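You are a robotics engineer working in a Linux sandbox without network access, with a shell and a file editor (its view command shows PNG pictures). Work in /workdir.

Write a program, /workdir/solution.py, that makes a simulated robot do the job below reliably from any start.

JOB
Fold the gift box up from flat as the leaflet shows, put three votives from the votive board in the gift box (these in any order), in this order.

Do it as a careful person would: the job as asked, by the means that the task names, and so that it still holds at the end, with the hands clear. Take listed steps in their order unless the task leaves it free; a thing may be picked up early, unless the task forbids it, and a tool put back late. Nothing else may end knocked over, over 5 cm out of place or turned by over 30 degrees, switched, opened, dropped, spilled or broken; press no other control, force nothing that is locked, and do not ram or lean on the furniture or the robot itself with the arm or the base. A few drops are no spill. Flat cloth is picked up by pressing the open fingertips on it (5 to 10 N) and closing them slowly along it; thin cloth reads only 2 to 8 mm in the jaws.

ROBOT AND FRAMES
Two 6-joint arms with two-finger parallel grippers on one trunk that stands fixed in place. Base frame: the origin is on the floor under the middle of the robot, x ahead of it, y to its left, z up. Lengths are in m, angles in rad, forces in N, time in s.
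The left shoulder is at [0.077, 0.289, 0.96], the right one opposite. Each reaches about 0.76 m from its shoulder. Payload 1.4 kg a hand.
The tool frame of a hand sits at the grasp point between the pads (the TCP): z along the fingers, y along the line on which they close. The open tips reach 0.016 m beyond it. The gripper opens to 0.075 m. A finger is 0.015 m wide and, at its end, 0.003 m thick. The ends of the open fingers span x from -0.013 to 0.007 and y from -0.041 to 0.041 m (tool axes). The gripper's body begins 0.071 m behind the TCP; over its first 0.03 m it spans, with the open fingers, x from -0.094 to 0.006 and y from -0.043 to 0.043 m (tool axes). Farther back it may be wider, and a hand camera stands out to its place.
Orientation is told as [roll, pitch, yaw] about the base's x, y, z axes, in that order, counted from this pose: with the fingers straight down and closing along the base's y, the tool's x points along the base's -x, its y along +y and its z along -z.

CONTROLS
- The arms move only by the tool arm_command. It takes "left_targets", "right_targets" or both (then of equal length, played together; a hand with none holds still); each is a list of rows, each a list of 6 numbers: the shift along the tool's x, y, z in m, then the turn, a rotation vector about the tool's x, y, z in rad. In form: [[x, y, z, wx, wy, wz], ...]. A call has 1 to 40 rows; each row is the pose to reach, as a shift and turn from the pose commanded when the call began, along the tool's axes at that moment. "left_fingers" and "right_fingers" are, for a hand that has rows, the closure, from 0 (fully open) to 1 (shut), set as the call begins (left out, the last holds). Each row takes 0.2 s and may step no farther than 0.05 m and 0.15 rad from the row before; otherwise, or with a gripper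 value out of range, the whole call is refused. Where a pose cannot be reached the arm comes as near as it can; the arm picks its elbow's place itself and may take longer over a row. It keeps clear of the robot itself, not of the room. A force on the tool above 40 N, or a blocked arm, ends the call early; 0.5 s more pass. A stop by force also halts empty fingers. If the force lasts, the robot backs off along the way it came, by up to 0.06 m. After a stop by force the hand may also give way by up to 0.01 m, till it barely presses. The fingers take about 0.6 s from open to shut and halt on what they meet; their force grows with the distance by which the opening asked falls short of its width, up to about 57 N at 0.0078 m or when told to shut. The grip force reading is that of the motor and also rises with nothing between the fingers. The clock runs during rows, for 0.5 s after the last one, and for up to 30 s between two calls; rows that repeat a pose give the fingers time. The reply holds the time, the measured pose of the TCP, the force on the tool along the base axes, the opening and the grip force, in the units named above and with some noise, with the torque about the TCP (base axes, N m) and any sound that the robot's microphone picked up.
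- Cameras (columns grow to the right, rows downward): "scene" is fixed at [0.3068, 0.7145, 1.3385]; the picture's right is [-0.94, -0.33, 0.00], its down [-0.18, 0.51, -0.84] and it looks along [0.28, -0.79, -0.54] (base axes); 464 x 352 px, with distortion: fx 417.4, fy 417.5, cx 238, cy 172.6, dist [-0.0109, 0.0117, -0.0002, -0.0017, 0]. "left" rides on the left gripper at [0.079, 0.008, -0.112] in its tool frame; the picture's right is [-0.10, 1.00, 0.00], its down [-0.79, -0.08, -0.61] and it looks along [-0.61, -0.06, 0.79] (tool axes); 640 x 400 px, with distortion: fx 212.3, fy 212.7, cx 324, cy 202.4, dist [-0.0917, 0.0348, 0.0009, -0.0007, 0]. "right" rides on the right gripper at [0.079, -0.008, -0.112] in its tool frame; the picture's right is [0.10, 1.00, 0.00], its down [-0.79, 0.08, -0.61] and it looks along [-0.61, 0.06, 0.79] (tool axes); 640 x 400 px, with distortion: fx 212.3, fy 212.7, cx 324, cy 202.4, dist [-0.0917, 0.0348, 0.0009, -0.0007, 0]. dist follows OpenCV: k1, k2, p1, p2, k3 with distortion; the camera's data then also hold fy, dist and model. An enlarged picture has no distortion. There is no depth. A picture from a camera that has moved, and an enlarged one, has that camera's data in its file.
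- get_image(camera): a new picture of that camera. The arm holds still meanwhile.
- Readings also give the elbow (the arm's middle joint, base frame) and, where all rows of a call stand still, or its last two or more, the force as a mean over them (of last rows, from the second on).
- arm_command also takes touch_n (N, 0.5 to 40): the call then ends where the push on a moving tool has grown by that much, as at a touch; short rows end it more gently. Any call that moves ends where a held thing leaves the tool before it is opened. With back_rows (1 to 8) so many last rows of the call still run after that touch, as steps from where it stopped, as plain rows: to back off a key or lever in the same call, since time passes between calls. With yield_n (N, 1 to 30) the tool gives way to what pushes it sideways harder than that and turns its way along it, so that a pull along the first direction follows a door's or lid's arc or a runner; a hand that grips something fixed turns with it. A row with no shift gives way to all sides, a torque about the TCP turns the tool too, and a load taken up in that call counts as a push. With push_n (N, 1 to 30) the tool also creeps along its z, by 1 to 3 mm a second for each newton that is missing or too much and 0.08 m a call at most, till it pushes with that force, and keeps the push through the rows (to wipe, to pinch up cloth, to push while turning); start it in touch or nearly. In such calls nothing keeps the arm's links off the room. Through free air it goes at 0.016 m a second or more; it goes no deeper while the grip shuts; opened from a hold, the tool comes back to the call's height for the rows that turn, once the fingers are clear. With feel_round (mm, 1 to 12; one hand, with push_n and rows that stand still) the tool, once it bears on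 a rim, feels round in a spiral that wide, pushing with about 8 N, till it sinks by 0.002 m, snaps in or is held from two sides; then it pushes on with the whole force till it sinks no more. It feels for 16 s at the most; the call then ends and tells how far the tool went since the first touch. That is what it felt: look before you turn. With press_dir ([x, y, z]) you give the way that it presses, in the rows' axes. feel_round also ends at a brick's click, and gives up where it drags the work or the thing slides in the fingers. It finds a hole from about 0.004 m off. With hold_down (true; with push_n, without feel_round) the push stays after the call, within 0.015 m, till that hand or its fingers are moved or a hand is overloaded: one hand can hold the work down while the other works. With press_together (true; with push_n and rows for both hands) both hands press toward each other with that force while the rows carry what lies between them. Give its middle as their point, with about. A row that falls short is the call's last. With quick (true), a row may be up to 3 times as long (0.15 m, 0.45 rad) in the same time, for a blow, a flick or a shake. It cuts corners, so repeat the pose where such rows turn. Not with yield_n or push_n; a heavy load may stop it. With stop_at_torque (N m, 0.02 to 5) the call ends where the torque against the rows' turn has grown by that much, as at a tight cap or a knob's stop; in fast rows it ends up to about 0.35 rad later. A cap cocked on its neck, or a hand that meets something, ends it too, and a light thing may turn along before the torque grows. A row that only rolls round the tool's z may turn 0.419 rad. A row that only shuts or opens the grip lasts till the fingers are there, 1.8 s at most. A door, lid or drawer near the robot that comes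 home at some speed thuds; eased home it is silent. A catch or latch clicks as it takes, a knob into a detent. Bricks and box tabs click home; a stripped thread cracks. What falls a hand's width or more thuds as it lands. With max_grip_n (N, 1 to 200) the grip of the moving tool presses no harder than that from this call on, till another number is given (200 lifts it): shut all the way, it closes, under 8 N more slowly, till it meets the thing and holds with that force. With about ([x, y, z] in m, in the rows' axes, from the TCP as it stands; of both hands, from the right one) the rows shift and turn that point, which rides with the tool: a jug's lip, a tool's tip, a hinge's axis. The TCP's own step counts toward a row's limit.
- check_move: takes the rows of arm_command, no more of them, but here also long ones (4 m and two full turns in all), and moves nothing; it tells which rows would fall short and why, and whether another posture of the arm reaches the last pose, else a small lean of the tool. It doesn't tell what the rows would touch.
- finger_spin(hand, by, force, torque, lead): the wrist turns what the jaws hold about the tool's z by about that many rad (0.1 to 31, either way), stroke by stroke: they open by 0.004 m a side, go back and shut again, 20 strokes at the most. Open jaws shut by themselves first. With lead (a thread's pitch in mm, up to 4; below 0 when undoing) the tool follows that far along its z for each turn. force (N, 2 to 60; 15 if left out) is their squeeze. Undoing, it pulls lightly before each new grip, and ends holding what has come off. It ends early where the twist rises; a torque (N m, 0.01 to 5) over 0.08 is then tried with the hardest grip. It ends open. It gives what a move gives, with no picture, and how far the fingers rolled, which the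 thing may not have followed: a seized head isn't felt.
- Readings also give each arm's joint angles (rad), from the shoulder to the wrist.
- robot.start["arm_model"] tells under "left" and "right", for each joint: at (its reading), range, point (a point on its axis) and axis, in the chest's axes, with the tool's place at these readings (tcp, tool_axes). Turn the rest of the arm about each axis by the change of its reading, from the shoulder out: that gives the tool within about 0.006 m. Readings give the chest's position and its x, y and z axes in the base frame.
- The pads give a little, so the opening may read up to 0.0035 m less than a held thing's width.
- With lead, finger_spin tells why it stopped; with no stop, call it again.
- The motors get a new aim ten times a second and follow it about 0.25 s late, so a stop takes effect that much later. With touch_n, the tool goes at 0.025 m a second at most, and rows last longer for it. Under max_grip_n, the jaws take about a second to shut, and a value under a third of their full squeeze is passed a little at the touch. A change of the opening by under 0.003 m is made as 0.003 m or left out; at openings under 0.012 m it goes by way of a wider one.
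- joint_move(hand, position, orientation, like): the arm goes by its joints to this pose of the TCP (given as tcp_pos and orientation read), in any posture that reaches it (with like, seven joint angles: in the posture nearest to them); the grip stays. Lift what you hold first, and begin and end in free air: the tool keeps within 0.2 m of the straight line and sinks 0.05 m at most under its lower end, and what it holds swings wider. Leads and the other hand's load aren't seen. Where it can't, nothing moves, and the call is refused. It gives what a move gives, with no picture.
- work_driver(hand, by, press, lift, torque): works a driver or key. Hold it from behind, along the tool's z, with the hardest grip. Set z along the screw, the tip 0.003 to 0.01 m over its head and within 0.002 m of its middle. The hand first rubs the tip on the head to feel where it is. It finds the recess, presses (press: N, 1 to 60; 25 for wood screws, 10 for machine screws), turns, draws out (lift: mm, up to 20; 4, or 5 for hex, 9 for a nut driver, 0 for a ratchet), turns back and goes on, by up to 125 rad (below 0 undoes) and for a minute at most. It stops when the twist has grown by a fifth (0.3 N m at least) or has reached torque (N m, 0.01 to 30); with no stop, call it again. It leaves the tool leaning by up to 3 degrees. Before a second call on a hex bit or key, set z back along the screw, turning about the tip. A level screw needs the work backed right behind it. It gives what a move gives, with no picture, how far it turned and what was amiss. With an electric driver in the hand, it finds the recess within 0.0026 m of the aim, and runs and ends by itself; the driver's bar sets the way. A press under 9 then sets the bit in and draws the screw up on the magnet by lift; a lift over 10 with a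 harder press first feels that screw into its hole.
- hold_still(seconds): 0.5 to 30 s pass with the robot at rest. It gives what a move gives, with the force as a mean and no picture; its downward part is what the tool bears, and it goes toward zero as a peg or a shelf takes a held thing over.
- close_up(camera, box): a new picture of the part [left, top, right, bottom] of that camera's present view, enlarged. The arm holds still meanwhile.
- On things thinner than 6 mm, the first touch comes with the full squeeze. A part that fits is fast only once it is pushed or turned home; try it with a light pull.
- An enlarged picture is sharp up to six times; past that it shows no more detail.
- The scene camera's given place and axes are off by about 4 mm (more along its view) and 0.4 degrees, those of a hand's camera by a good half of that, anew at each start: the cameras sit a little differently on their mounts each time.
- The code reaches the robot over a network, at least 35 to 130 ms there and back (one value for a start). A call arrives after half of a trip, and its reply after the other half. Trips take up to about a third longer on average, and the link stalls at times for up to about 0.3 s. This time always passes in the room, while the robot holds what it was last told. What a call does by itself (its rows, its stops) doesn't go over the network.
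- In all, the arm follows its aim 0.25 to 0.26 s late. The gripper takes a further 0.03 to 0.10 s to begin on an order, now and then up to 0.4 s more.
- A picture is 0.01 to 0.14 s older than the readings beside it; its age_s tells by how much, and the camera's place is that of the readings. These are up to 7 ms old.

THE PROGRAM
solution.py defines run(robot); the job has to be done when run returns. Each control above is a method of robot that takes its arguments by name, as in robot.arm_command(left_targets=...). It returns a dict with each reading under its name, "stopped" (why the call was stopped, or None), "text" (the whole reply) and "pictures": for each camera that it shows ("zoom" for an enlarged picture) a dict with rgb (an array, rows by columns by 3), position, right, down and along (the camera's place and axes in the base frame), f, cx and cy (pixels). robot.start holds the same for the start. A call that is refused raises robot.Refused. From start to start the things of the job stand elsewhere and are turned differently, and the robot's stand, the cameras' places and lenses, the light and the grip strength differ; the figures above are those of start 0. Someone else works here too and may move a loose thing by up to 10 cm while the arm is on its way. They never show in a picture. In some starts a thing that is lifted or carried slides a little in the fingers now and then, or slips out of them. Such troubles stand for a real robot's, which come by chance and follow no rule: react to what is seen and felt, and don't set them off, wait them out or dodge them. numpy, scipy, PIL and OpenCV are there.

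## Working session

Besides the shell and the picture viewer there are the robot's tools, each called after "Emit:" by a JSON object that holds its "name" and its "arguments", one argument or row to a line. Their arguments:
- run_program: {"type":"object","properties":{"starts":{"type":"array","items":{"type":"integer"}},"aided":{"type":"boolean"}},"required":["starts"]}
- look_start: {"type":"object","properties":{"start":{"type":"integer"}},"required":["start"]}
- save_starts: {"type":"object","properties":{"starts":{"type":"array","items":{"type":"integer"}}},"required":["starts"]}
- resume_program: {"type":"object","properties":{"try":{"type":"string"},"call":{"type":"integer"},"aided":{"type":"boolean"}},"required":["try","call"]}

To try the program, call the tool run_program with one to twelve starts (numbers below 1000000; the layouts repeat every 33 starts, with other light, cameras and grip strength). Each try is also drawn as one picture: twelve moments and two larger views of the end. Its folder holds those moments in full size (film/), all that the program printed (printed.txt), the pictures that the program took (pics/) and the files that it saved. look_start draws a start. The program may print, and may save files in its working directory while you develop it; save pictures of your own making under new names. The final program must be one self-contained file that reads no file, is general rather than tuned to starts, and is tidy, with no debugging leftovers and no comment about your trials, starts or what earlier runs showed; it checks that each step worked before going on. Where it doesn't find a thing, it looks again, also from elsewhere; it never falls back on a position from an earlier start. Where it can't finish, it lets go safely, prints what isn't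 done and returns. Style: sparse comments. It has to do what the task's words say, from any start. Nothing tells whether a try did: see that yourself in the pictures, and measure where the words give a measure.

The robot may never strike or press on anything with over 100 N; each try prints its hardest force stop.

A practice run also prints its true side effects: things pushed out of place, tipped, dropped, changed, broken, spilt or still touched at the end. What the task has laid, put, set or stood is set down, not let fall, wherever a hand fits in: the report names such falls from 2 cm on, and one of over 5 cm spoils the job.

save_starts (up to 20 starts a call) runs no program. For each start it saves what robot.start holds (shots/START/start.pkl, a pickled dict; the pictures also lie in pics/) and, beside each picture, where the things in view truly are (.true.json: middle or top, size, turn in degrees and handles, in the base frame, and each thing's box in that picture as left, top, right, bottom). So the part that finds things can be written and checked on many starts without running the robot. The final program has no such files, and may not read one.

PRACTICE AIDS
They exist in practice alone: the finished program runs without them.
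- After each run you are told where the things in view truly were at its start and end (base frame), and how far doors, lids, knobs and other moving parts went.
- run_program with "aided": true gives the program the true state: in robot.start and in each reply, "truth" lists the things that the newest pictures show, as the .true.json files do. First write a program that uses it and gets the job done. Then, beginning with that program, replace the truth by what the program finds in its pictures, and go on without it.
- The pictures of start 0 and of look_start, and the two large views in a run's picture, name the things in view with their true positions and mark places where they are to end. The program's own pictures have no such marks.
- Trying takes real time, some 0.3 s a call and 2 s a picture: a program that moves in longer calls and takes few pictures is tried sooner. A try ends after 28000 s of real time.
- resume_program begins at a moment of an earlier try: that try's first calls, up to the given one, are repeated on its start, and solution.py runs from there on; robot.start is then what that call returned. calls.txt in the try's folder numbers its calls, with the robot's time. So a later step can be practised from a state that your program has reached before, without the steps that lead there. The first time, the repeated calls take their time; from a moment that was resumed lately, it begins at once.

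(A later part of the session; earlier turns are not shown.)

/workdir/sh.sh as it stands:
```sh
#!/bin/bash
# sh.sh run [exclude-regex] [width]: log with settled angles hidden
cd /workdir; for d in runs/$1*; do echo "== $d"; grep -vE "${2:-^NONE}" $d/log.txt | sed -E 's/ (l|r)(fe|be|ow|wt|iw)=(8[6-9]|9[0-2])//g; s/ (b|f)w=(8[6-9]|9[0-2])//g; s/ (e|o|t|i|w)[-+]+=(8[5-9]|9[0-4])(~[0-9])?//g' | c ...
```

```bash
cd /workdir; ./sh.sh 083 "c2_|c3_|ear[0-9]|behind|moved|top[0-9]"
```

```text
== runs/083_start9
  look#550 r 225 s0.04 0.481 0.057 0.744 -92.6 | T box 0.477 0.052 86
  votives [476 102][2 5 4] [474  35][4 4 4]
> fill_1 #550 clicks 2 box 0.477 0.052 86
  votives [472  94][-2 -3  5] [468  31][-2  0  5] [ 609 -265][7 8 1]
stance 30.0 -0.019
  votives [478 105][4 8 6] [479  39][9 8 3]
  votives [481 106][7 9 6] [480  39][10  8  5]
   round: +[-79.3 -19.9 31.5] -[-20.2 16.9 31.7] al -0.1 w 69.7 N 0 F [-1  0  2] box 0.477 0.052 86
   gripped: +[-67.1 -15.7 29.3] -[-28.8 8.3 29.4] al -0.1 w 45.2 N 22 F [ 2 -2  2] box 0.477 0.052 86
  look#562 r 55 s0.00 0.484 0.061 0.744 -93.0 | T box 0.477 0.052 86
   put: +[-68.6 -24.2 31.6] -[-47.2 15.6 31.3] al 0.3 w 45.2 N 22 F [ 1 -1  6] box 0.480 0.060 86
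  look#576 r 228 s0.04 0.487 0.063 0.744 -92.9 | T box 0.480 0.060 86
  votives [481 112][5 2 5] [478  39][7 1 4]
> fill_2 #576 clicks 2 box 0.480 0.060 86
  votives [473 107][-3 -3  5] [468  39][-3  1  5] [ 609 -264][7 9 1]
stance 36.0 -0.018
  votives [ 637 -290][ 35 -17   2] [481  44][10  6  6] [485 118][9 8 5]
  votives [477  39][6 1 1] [479 113][3 3 0]
   round: +[-86.5 -9.3 26.1] -[-16.6 -6.4 25.9] al 0.2 w 70.0 N 0 F [ 4 -2  1] box 0.480 0.060 86
   gripped: +[-75.1 -7.8 26.5] -[-30.2 -6.0 26.0] al 0.7 w 44.9 N 22 F [ 1 -2  3] box 0.480 0.060 86
  look#587 r 55 s0.00 0.488 0.069 0.744 -93.2 | T box 0.480 0.060 86
   put: +[-67.8 -27.1 23.4] -[-47.0 12.7 22.8] al 0.8 w 44.9 N 23 F [0 0 2] box 0.480 0.060 86
  look#598 r 217 s0.03 0.487 0.063 0.744 -92.8 | T box 0.480 0.060 86
  votives [486 119][5 3 5] [480  32][6 2 4]
> fill_3 #598 clicks 2 box 0.480 0.060 86
  votives [477 113][-4 -3  5] [471  29][-3 -1  5] [ 608 -264][6 9 1]
stance 36.0 -0.018
  votives [484 126][ 3 10  4] [481  39][7 9 2]
  votives [484 127][ 3 11  6] [481  40][ 7 10  4]
   round: +[-90.0 -28.9 33.0] -[-42.5 22.1 32.7] al 0.3 w 69.7 N 0 F [0 1 2] box 0.480 0.060 86
   gripped: +[-82.3 -19.7 31.8] -[-51.5 13.4 31.5] al 0.3 w 45.2 N 22 F [ 2 -2  3] box 0.480 0.060 86
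  TEXT stopped in row 7 (right hand): the held thing left the tool; the commanded pose is now the measured one
  look#609 r 81 s0.01 0.485 0.067 0.744 -92.7 | T box 0.480 0.060 86
  look#615 r 218 s0.03 0.487 0.063 0.744 -92.7 | T box 0.480 0.060 86
  votives [481 125][4 2 5] [480  33][6 3 4]
> fill_4 #615 clicks 2 box 0.480 0.060 86
  votives [474 118][-3 -5  5] [472  29][-2 -1  5] [ 610 -264][8 9 1]
stance 52.0 -0.018
  votives [ 622 -262][20 11 -6]
  votives [ 620 -258][18 15 -2]
   round: +[279.6 148.3 28.9] -[348.9 155.8 28.8] al 0.1 w 69.7 N 0 F [ 0 -1  1] box 0.480 0.060 86
   gripped: +[290.8 150.5 29.6] -[335.7 155.3 29.7] al -0.1 w 45.2 N 22 F [1 0 3] box 0.480 0.060 86
  look#626 r 70 s0.00 0.486 0.071 0.744 -93.0 | T box 0.480 0.060 86
   put: +[-21.0 -9.2 30.3] -[-7.9 34.1 30.2] al 0.2 w 45.2 N 22 F [ 2 -2  5] box 0.480 0.060 86
  look#640 r 220 s0.05 0.485 0.066 0.744 -92.4 | T box 0.480 0.060 86
  votives [478 130][2 5 5] [492  73][4 5 4]
> fill_5 #640 clicks 2 box 0.480 0.060 86
  votives [472 120][-4 -5  5] [484  65][-4 -3  5] [462  -9][-10 -32   5]
  votives [475 129][-1  4  5] [489  72][1 4 4]
  votives 
  votives [486  71][-2  3  5]
  votives [472 123][-4 -2  5] [485  67][-3 -1  5]
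Traceback (most recent call last):
  File "solution.py", line 1734, in run
    self.transfer(*self.next_move(inside))
                   ~~~~~~~~~~~~~~^^^^^^^^
  File "solution.py", line 1625, in next_move
    p, *outside = self.loose_votives()
                  ~~~~~~~~~~~~~~~~~~^^
  File "solution.py", line 1581, in loose_votives
    raise Trouble("a votive is not to be seen")
<run_path>.Trouble: a votive is not to be seen
```

```bash
cd /workdir; ls; wc -l src/*.py; cat mk.sh
```

```text
__pycache__
body.py
body2.py
bodyBF.pkl
cal.py
cal2.py
cal3.py
cal4.py
caldata.pkl
fr.py
last.sh
lay2.py
lay3.py
layout.py
lg.sh
mk.sh
montage.py
old
pics
plan.py
plan2.py
plan3.py
reach.py
runs
sh.sh
shots
solution.py
src
start0
tipcal.py
tools.py
v
vt.py
vt1.py
vt2.py
  252 src/arm.py
  120 src/base.py
  314 src/box.py
   84 src/dev.py
   10 src/e1.py
  239 src/job.py
  211 src/job1.py
  142 src/job2.py
  230 src/job3.py
  135 src/job4.py
   11 src/main.py
 1748 total
#!/bin/bash
cd /workdir; cat src/base.py src/box.py src/arm.py $(ls src/job*.py) src/dev.py src/$1.py > solution.py; python3 -m py_compile solution.py
```

```bash
cd /workdir; cat src/base.py src/box.py
```

```text
import numpy as np
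import cv2
from scipy.spatial.transform import Rotation as Rot

DOWN = np.diag([-1.0, 1.0, -1.0])
SIDES = ("left", "right")


def unit(v):
    v = np.asarray(v, float)
    return v / np.linalg.norm(v)


def pose(R=np.eye(3), p=(0, 0, 0)):
    T = np.eye(4)
    T[:3, :3] = R
    T[:3, 3] = p
    return T


def inv(T):
    return pose(T[:3, :3].T, -T[:3, :3].T @ T[:3, 3])


def rot(v):
    return cv2.Rodrigues(np.asarray(v, float).reshape(3, 1))[0]


def rotvec(R):
    return Rot.from_matrix(R).as_rotvec()


def apply(T, pts):
    return np.asarray(pts, float) @ T[:3, :3].T + T[:3, 3]


def rpy(r, p, y):
    return Rot.from_euler("xyz", [r, p, y]).as_matrix() @ DOWN


def between(A, B, s):
    R = A[:3, :3] @ rot(s * rotvec(A[:3, :3].T @ B[:3, :3]))
    return pose(R, A[:3, 3] + s * (B[:3, 3] - A[:3, 3]))


class Cam:
    def __init__(self, pic):
        self.rgb = np.ascontiguousarray(pic["rgb"])
        R = np.array([pic["right"], pic["down"], pic["along"]], float).T
        u, _, vt = np.linalg.svd(R)
        self.T = pose(u @ vt, pic["position"])
        self.f = np.array([pic["f"], pic.get("fy", pic["f"])])
        self.c = np.array([pic["cx"], pic["cy"]])
        self.dist = np.array(pic.get("dist", np.zeros(5)), float)
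        self.h, self.w = self.rgb.shape[:2]

    def pixels(self, q):
        z = np.maximum(q[..., 2], 1e-4)
        x, y = q[..., 0] / z, q[..., 1] / z
        k1, k2, p1, p2, k3 = self.dist
        r2 = np.minimum(x * x + y * y, 6.0)
        g = 1 + r2 * (k1 + r2 * (k2 + r2 * k3))
        xd = x * g + 2 * p1 * x * y + p2 * (r2 + 2 * x * x)
        yd = y * g + p1 * (r2 + 2 * y * y) + 2 * p2 * x * y
        return np.stack([xd, yd], -1) * self.f + self.c

    def project(self, pts, T=None):
        return self.pixels(apply(inv(self.T if T is None else T), pts))

    def rays(self, px):
        K = np.array([[self.f[0], 0, self.c[0]], [0, self.f[1], self.c[1]], [0, 0, 1]])
        px = np.asarray(px, float).reshape(-1, 1, 2)
        stop = (cv2.TERM_CRITERIA_COUNT, 30, 0)
        n = cv2.undistortPointsIter(px, K, self.dist, None, None, stop).reshape(-1, 2)
        return np.c_[n, np.ones(len(n))]

    def on_level(self, px, z, T=None):
        T = self.T if T is None else T
        d = self.rays(px) @ T[:3, :3].T
        return T[:3, 3] + d * ((z - T[2, 3]) / d[:, 2])[:, None]


class Chain:
    """Forward and inverse kinematics of one arm from the given joint model."""

    def __init__(self, model, chest):
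        keep = [i for i, a in enumerate(model["axis"]) if np.linalg.norm(a) > 0.5]
        self.keep = keep
        self.at = np.array(model["at"])[keep]
        self.range = np.array(model["range"])[keep]
        self.axis = np.array([unit(model["axis"][i]) for i in keep])
        self.point = np.array(model["point"])[keep] + chest
        u, _, vt = np.linalg.svd(np.array(model["tool_axes"]).T)
        self.tool = pose(u @ vt, np.array(model["tcp"]) + chest)

    def forward(self, q):
        T = np.eye(4)
        axes, points = [], []
        for a, p, d in zip(self.axis, self.point, q - self.at):
            axes.append(T[:3, :3] @ a)
            points.append(apply(T, p))
            R = rot(a * d)
            T = T @ pose(R, p - R @ p)
        return T @ self.tool, np.array(axes), np.array(points)

    def solve(self, goal, q, margin=0.03, weight=0.05):
        """Nearest joints to q for the pose, and the miss; at a limit the turn gives way first."""
        low, high = self.range[:, 0] + margin, self.range[:, 1] - margin
        q = np.clip(q, low, high)
        for _ in range(40):
            T, axes, points = self.forward(q)
            e = np.r_[goal[:3, 3] - T[:3, 3], weight * rotvec(goal[:3, :3] @ T[:3, :3].T)]
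            J = np.c_[np.cross(axes, T[:3, 3] - points), weight * axes].T
            for _ in range(2):
                dq = np.linalg.solve(J.T @ J + (1e-6 + 0.02 * e @ e + 0.002 * np.linalg.norm(e)) * np.eye(6), J.T @ e)
                J = J * ~((q <= low) & (dq < 0) | (q >= high) & (dq > 0))
            if np.linalg.norm(e) < 2e-5 or np.abs(dq).max() < 1e-4:
                break
            q = np.clip(q + dq / max(1, np.abs(dq).max() / 0.4), low, high)
        return q, np.linalg.norm(e)


HALF = 0.0014
VOTIVE_RADIUS, VOTIVE_HEIGHT, BOARD_HEIGHT = 0.023, 0.046, 0.006


def blank():
    """The panels as {name: (parent, hinge point, hinge axis, outline)}, drawn flat in the box frame."""
    def strip(u0, v0, u1, v1):
        return [(u0, -v0), (u1, -v1), (u1, v1), (u0, v0)]

    parts = {"base": (None, (0, 0), (1, 0), strip(-103.1, 56.5, 103.1, 56.5))}
    ear = np.array([(99.8, 59.5), (151.7, 59.5), (151.7, 92), (128, 106.2), (99.8, 107.4)])
    for s in (-1, 1):
        parts["wall", s] = ("base", (0, s * 56.5), (s, 0), np.add(strip(-99.8, 26.45, 99.8, 26.45), (0, s * 82.95)))
        for e in (-1, 1):
            parts["ear", s, e] = (("wall", s), (e * 99.8, 0), (0, -e), ear * (e, s))
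    for e in (-1, 1):
        parts["outer", e] = ("base", (e * 103.1, 0), (0, -e), strip(e * 103.1, 57.9, e * 156.2, 57.9))
        parts["top", e] = (("outer", e), (e * 156.2, 0), (0, -e), strip(e * 156.2, 54.2, e * 163.1, 54.2))
        parts["inner", e] = (("top", e), (e * 163.1, 0), (0, -e), strip(e * 163.1, 54.2, e * 212.8, 51))
    return {k: (parent, np.r_[np.divide(at, 1000), HALF], np.r_[axis, 0.0],
                np.c_[np.divide(outline, 1000), np.full(len(outline), HALF)])
            for k, (parent, at, axis, outline) in parts.items()}


PANELS = blank()
NAMES = list(PANELS)
CREASE = {k: 3 + i for i, k in enumerate(NAMES) if i}
PLACE = [0, 1, 3]
OFFSET = {"left": slice(16, 22), "right": slice(28, 34)}
MOUNT = {"left": slice(22, 28), "right": slice(34, 40)}
PLAY = slice(40, 46)
APEXES = np.array([(0.005, -0.0395, 0.016), (0.005, 0.0395, 0.016)])


def rim_points(step=0.005):
    """Points along all panel edges: panel index, place, direction, outward normal."""
    rows = []
    for i, (name, (_, _, _, outline)) in enumerate(PANELS.items()):
        for a, b in zip(outline, np.roll(outline, -1, 0)):
            length, d = np.linalg.norm(b - a), unit(b - a)
            n = np.cross(d, (0, 0, 1))
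            n *= np.sign(n @ (a - outline.mean(0)))
            for s in np.linspace(0.004, length - 0.004, int(length / step) - 1) if length > 0.012 else []:
                p = a + d * s
                if abs(p[0]) < 0.21 or not 0.017 < abs(p[1]) < 0.043:
                    rows.append(np.r_[i, p, d, n])
    rows = np.array(rows)
    return rows[:, 0].astype(int), rows[:, 1:4], rows[:, 4:7], rows[:, 7:]


RIM = rim_points()
PRISMS = [np.vstack([o + (0, 0, HALF), o - (0, 0, HALF)]) for _, _, _, o in PANELS.values()]
CARRIES = np.eye(len(NAMES), dtype=bool)
for _i, _name in enumerate(NAMES[1:], 1):
    CARRIES[:, _i] |= CARRIES[:, NAMES.index(PANELS[_name][0])]


def box_frame(x):
    return pose(rot((0, 0, x[3])), x[:3])


def panel_frames(x):
    frames = {"base": box_frame(x)}
    for name in NAMES[1:]:
        parent, at, axis, _ = PANELS[name]
        R = rot(axis * x[CREASE[name]])
        frames[name] = frames[parent] @ pose(R, at - R @ at)
    return np.array(list(frames.values()))


def sample(img, px):
    px = px.astype(np.float32)
    return cv2.remap(img, px[..., 0], px[..., 1], cv2.INTER_LINEAR, borderMode=cv2.BORDER_REPLICATE)


class View:
    """A hand camera's picture, with the joints at which it was taken."""
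    SIZE, FOCAL, MIDDLE = (500, 760), 210.0, np.array([380.0, 250.0])

    def __init__(self, cam, arm):
        self.cam, self.arm, self.q = cam, arm, arm.q.copy()
        a = cv2.GaussianBlur(cam.rgb.astype(np.float32), (0, 0), 0.7)
        self.light = a.mean(2)
        self.tint = 0.6 * a[..., 1] + 0.4 * a[..., 2] - a[..., 0]
        self.teal = (self.tint > 0.3 * a[..., 1] + 4) & (a[..., 1] > 0.75 * a[..., 2])
        self.violet = (a[..., 0] + a[..., 2]) / 2 - a[..., 1]
        self.purple = (np.minimum(a[..., 0], a[..., 2]) - a[..., 1]) / (a[..., 1] + 15)
        bright = self.light > 0.42 * np.percentile(self.light, 85)
        bright &= cv2.dilate((self.purple > 0.12).astype(np.uint8), np.ones((7, 7))) == 0
        vote = np.where(self.teal, 1.0, -1.0 * bright).astype(np.float32)
        grid = (np.dstack(np.mgrid[:self.SIZE[0], :self.SIZE[1]][::-1]) - self.MIDDLE) / self.FOCAL
        px = cam.pixels(np.dstack([grid, np.ones(self.SIZE)])).astype(np.float32)
        self.vote = cv2.remap(vote, px[..., 0], px[..., 1], cv2.INTER_LINEAR)

    def place(self, x):
        side = self.arm.side
        T, axes, points = self.arm.chain.forward(self.q + x[OFFSET[side]] + x[PLAY])
        m = x[MOUNT[side]]
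        return T @ self.arm.camera @ pose(rot(m[3:]), m[:3]), axes, points

    def fingertips(self):
        """Pixels of the open fingers' tips."""
        green, found = self.cam.rgb[..., 1].astype(np.float32), []
        grid = np.dstack(np.mgrid[-10:16:0.25, -12:12:0.25][::-1])
        for px in self.cam.pixels(apply(inv(self.arm.camera), APEXES)):
            patch = sample(green, px + grid)
            dark = patch < (np.percentile(patch[-12:], 15) + np.percentile(patch[:12], 30)) / 2
            labels = cv2.connectedComponents(dark.astype(np.uint8))[1]
            finger = labels == np.bincount(labels[-1], dark[-1]).argmax()
            top = finger.any(1).argmax()
            found.append(px + (grid[top:top + 4][finger[top:top + 4]][:, 0].mean(), grid[top, 0, 1]))
        return np.array(found)

    def plain(self, q):
        return np.clip(q[..., :2] / np.maximum(q[..., 2:], 0.005) * self.FOCAL + self.MIDDLE, -2e4, 2e4)

    def draw(self, frames):
        mask = np.zeros(self.SIZE, np.uint8)
        for T, prism in zip(frames, PRISMS):
            hull = cv2.convexHull(np.round(self.plain(apply(T, prism)) * 8).astype(np.int32))
            cv2.fillConvexPoly(mask, hull, 1, shift=3)
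        return mask

    def overlap(self, x, to_camera):
        mask = self.draw(to_camera @ panel_frames(x))
        return cv2.mean(self.vote, mask)[0] * cv2.countNonZero(mask)

    def stray(self, x):
        """The share of the model's silhouette that shows something bright other than card."""
        votes = self.vote[self.draw(inv(self.place(x)[0]) @ panel_frames(x)) > 0]
        return (votes < -0.5).sum() / max((np.abs(votes) > 0.5).sum(), 1)

    def votives(self, x, level):
        """Middles of the purple discs near that level; their size tells their true height."""
        C, cam = self.place(x)[0], self.cam

        def seen(image, xy):
            q = apply(inv(C), np.dstack([xy, np.full(xy.shape[:2], level)]))
            px = cam.pixels(q)
            inside = (np.abs(q[..., :2]) < 1.9 * q[..., 2:]).all(2) & (px > 0).all(2) & (px < (cam.w - 1, cam.h - 1)).all(2)
            return sample(image, px) * inside

        grid = np.dstack(np.mgrid[0.15:0.9:0.002, -0.55:0.6:0.002])
        disc = cv2.getStructuringElement(cv2.MORPH_ELLIPSE, (21, 21)).astype(np.float32)
        left = grid[cv2.filter2D((seen(self.purple, grid) > 0.12).astype(np.float32), -1, disc / disc.sum()) > 0.9]
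        found = []
        while len(left):
            p, radius = left[np.linalg.norm(left - C[:2, 3], axis=1).argmax()], VOTIVE_RADIUS
            away = unit(p - C[:2, 3])
            angles = np.arctan2(away[1], away[0]) + np.linspace(-1.6, 1.6, 41)
            rays, radii = np.c_[np.cos(angles), np.sin(angles)], np.arange(0.008, 0.038, 0.0002)
            doubt = 0.3 * (np.linalg.norm(np.r_[p, level] - C[:3, 3]) / 0.16) ** 4
            for scale, prior in ((0.004, 9), (0.004, 9), (0.002, doubt), (0.001, doubt), (0.001, doubt)):
                profile = seen(self.violet, p + rays[:, None] * radii[:, None])
                beyond = profile < (np.median(profile[:, :20]) + profile.min(1, keepdims=True).clip(-25, 0)) / 2
                miss = radii[beyond.argmax(1)] - 0.0003 - radius
                weight = beyond.any(1) / (1 + (miss / scale) ** 2)
                A = np.vstack([np.c_[rays, np.ones(len(rays))] * weight[:, None], (0, 0, prior)])
                step = np.linalg.lstsq(A, np.r_[miss * weight, prior * (VOTIVE_RADIUS - radius)], rcond=None)[0]
                p, radius = p + step[:2], radius + step[2]
            flank = np.linalg.norm(p - C[:2, 3]) * VOTIVE_HEIGHT / (C[2, 3] - level + VOTIVE_HEIGHT)
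            behind = np.clip((p - left) @ away, 0, max(flank - 0.025, 0))
            near = np.linalg.norm(left - p + behind[:, None] * away, axis=1)
            left = left[near > max(0.036, near.min())]
            found.append(C[:3, 3] + (np.r_[p, level] - C[:3, 3]) * np.clip(VOTIVE_RADIUS / radius, 0.88, 1.12))
        return found

    def edges(self, x, reach):
        """Where the box's outline shows within reach pixels of the model's: panel, flat point, normal, pixel."""
        frames = inv(self.place(x)[0]) @ panel_frames(x)
        panel, p, d, n = RIM
        R, cam = frames[panel, :3, :3], self.cam
        q = np.einsum("nij,nj->ni", R, p) + frames[panel, :3, 3]
        across = np.cross(q, np.einsum("nij,nj->ni", R, d))
        across *= np.sign(np.einsum("ni,nij,nj->n", across, R, n))[:, None] / np.linalg.norm(across, axis=1)[:, None]
        face = np.sign((across * R[:, :, 2]).sum(1))[:, None] * HALF
        p, q = p + face * (0, 0, 1), q + face * R[:, :, 2]
        beyond = np.round(self.plain(q + across * q[:, 2:] * 2.5 / self.FOCAL)).astype(int)
        beyond = np.clip(beyond, 0, np.array(self.SIZE[::-1]) - 1)
        px = cam.pixels(q)
        keep = (self.draw(frames)[beyond[:, 1], beyond[:, 0]] == 0) & (q[:, 2] > 0.04)
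        keep &= (np.abs(q[:, :2]) < 1.9 * q[:, 2:]).all(1) & (px > 4).all(1) & (px < (cam.w - 5, cam.h - 5)).all(1)
        if not keep.any():
            return panel[keep], p[keep], px[keep], px[keep]
        along = cam.pixels(q + np.einsum("nij,nj->ni", R, d) * 5e-4) - px
        normal = along[:, ::-1] * (1, -1) / (np.linalg.norm(along, axis=1)[:, None] + 1e-9)
        normal *= np.sign((normal * (cam.pixels(q + across * 5e-4) - px)).sum(1))[:, None]
        panel, p, px, normal = panel[keep], p[keep], px[keep], normal[keep]
        s = np.arange(-reach - 4, reach + 4.01, 0.5)
        line = px[:, None] + s[None, :, None] * normal[:, None]
        tint, light = sample(self.tint, line), sample(self.light, line)
        drop = tint[:, :-4] - tint[:, 4:]
        i, k = np.arange(len(px)), drop[:, 6:-6].argmax(1) + 6
        a, b, c = drop[i, k - 1], drop[i, k], drop[i, k + 1]
        hit = px + normal * (s[k + 2] + 0.5 * np.clip(0.5 * (a - c) / np.minimum(a - 2 * b + c, -1e-6), -1, 1))[:, None]
        inside, outside = tint[i, k - 6], tint[i, k + 10]
        ok = (b > 8) & (inside > 12) & (outside < 0.15 * inside) & (light[i, k + 10] > 1.1 * light[i, k - 6] + 8)
        ok &= (hit > 4).all(1) & (hit < (cam.w - 5, cam.h - 5)).all(1)
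        return panel[ok], p[ok], normal[ok], hit[ok]

    def misfit(self, x, panel, p, normal, hit):
        """Pixel distances of the matched edge points and their derivatives by the state."""
        C, axes, points = self.place(x)
        frames = panel_frames(x)
        w = np.einsum("nij,nj->ni", frames[panel, :3, :3], p) + frames[panel, :3, 3]
        q = apply(inv(C), w)
        px = self.cam.pixels(q)
        slope = np.stack([((self.cam.pixels(q + e) - px) * normal).sum(1) for e in np.eye(3) * 1e-5], 1) / 1e-5
        g = slope @ C[:3, :3].T
        turn = lambda axis, at: (np.cross(axis, w - at) * g).sum(1)
        J = np.zeros((len(w), len(x)))
        J[:, :3], J[:, 3] = g, turn((0, 0, 1), x[:3])
        for i, name in enumerate(NAMES[1:], 1):
            _, at, axis, _ = PANELS[name]
            J[:, CREASE[name]] = turn(frames[i, :3, :3] @ axis, apply(frames[i], at)) * CARRIES[i, panel]
        side = self.arm.side
        J[:, OFFSET[side]] = J[:, PLAY] = -np.stack([turn(a, at) for a, at in zip(axes, points)], 1)
        J[:, MOUNT[side]] = -np.c_[slope, np.cross(q, slope)]
        return ((px - hit) * normal).sum(1), J


class Belief:
    """Gaussian estimate of the box's place and creases and of both arms' joint offsets and camera mounts."""

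    def __init__(self):
        arm = np.r_[np.full(6, 0.03), 0.002, 0.002, 0.003, np.full(3, 0.005)]
        self.x = np.zeros(46)
        self.cov = np.diag(np.r_[0.1, 0.1, 0.01, 1.0, np.full(12, 0.003), arm, arm, np.full(6, 0.003)] ** 2)

    @property
    def frame(self):
        return box_frame(self.x)

    def angle(self, *name):
        return np.degrees(self.x[CREASE[name]])

    def forget(self, index, sigma):
        index = np.arange(len(self.x))[index]
        self.cov[index, :] = self.cov[:, index] = 0
        self.cov[index, index] = np.square(sigma)

    def expect(self, name, degrees, spread):
        self.x[CREASE[name]] = np.radians(degrees)
        self.forget([CREASE[name]], np.radians(spread))

    def swap_ends(self):
        """Names the panels as they lie after half a turn."""
        order = np.arange(len(self.x))
        for name, i in CREASE.items():
            order[i] = CREASE[name[:1] + tuple(-k for k in name[1:])]
        self.x, self.cov = self.x[order], self.cov[np.ix_(order, order)]
        self.x[3] += np.pi

    def sight_fingers(self, views):
        """Ties a camera's mount to its hand by where the fingertips show."""
        view = views[0]
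        seen, index = np.median([v.fingertips() for v in views], 0).ravel(), MOUNT[view.arm.side]

        def expected(m):
            return view.cam.pixels(apply(inv(view.arm.camera @ pose(rot(m[3:]), m[:3])), APEXES)).ravel()

        miss, J = seen - expected(self.x[index]), np.zeros((4, len(self.x)))
        J[:, index] = np.array([expected(self.x[index] + d) - expected(self.x[index]) for d in np.eye(6) * 1e-5]).T / 1e-5
        if np.abs(miss).max() < 11:
            gain = self.cov @ J.T @ np.linalg.inv(J @ self.cov @ J.T + 0.2 * np.eye(4))
            self.x, self.cov = self.x + gain @ miss, self.cov - gain @ J @ self.cov

    def climb(self, view, x, index, steps, rounds=4):
        """Pattern search for the state whose silhouette covers the most teal."""
        to_camera = inv(view.place(x)[0])
        best, steps = view.overlap(x, to_camera), np.array(steps, float)
        for _ in range(rounds):
            for _ in range(12):
                before = best
                for i, step in zip(index, steps):
                    for sign in (1, -1):
                        y = x.copy()
                        y[i] += sign * step
                        score = view.overlap(y, to_camera)
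                        if score > best + 2:
                            x, best = y, score
                            break
                if best == before:
                    break
            steps /= 2
        return x, best

    def refine(self, view, x, reaches):
        """Edge fit from x. Returns the state, its covariance and the number of edge points that agree."""
        info = np.linalg.inv(self.cov)
        H, r = info, np.zeros(0)
        for reach in reaches:
            match = view.edges(x, reach)
            if len(match[0]) < 12:
                return x, self.cov, 0
            scale = max(0.6, reach / 6)
            for _ in range(3):
                r, J = view.misfit(x, *match)
                weight = 1 / (1 + (r / scale) ** 2) / (2 * scale) ** 2
                H = info + J.T @ (J * weight[:, None])
                x = x - np.linalg.solve(H, info @ (x - self.x) + J.T @ (weight * r))
        return x, np.linalg.inv(H), int((np.abs(r) < 1).sum())

    def fit(self, view):
        """The best edge fit from several guesses at what is in doubt."""
        sigma = np.sqrt(np.diag(self.cov))
        loose = [i for i in PLACE + list(CREASE.values()) if sigma[i] > (0.008 if i < 2 else 0.1)]
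        doubts = [i for i in PLACE[:2] if sigma[i] > 0.04] + [i for i in [max(CREASE.values(), key=sigma.item)] if sigma[i] > 0.15]
        starts = [self.x] + [self.x + k * sigma[i] * np.eye(len(sigma))[i] for i in doubts for k in (-1.3, 1.3)]
        reaches = (24, 14, 8, 4, 3) if sigma[OFFSET[view.arm.side]].min() > 0.015 else (10, 6, 4, 3)
        starts = [self.climb(view, x, loose, sigma[loose].clip(0, 0.2))[0] for x in starts]
        return max((self.refine(view, x, reaches) for x in starts), key=lambda f: f[2])
```

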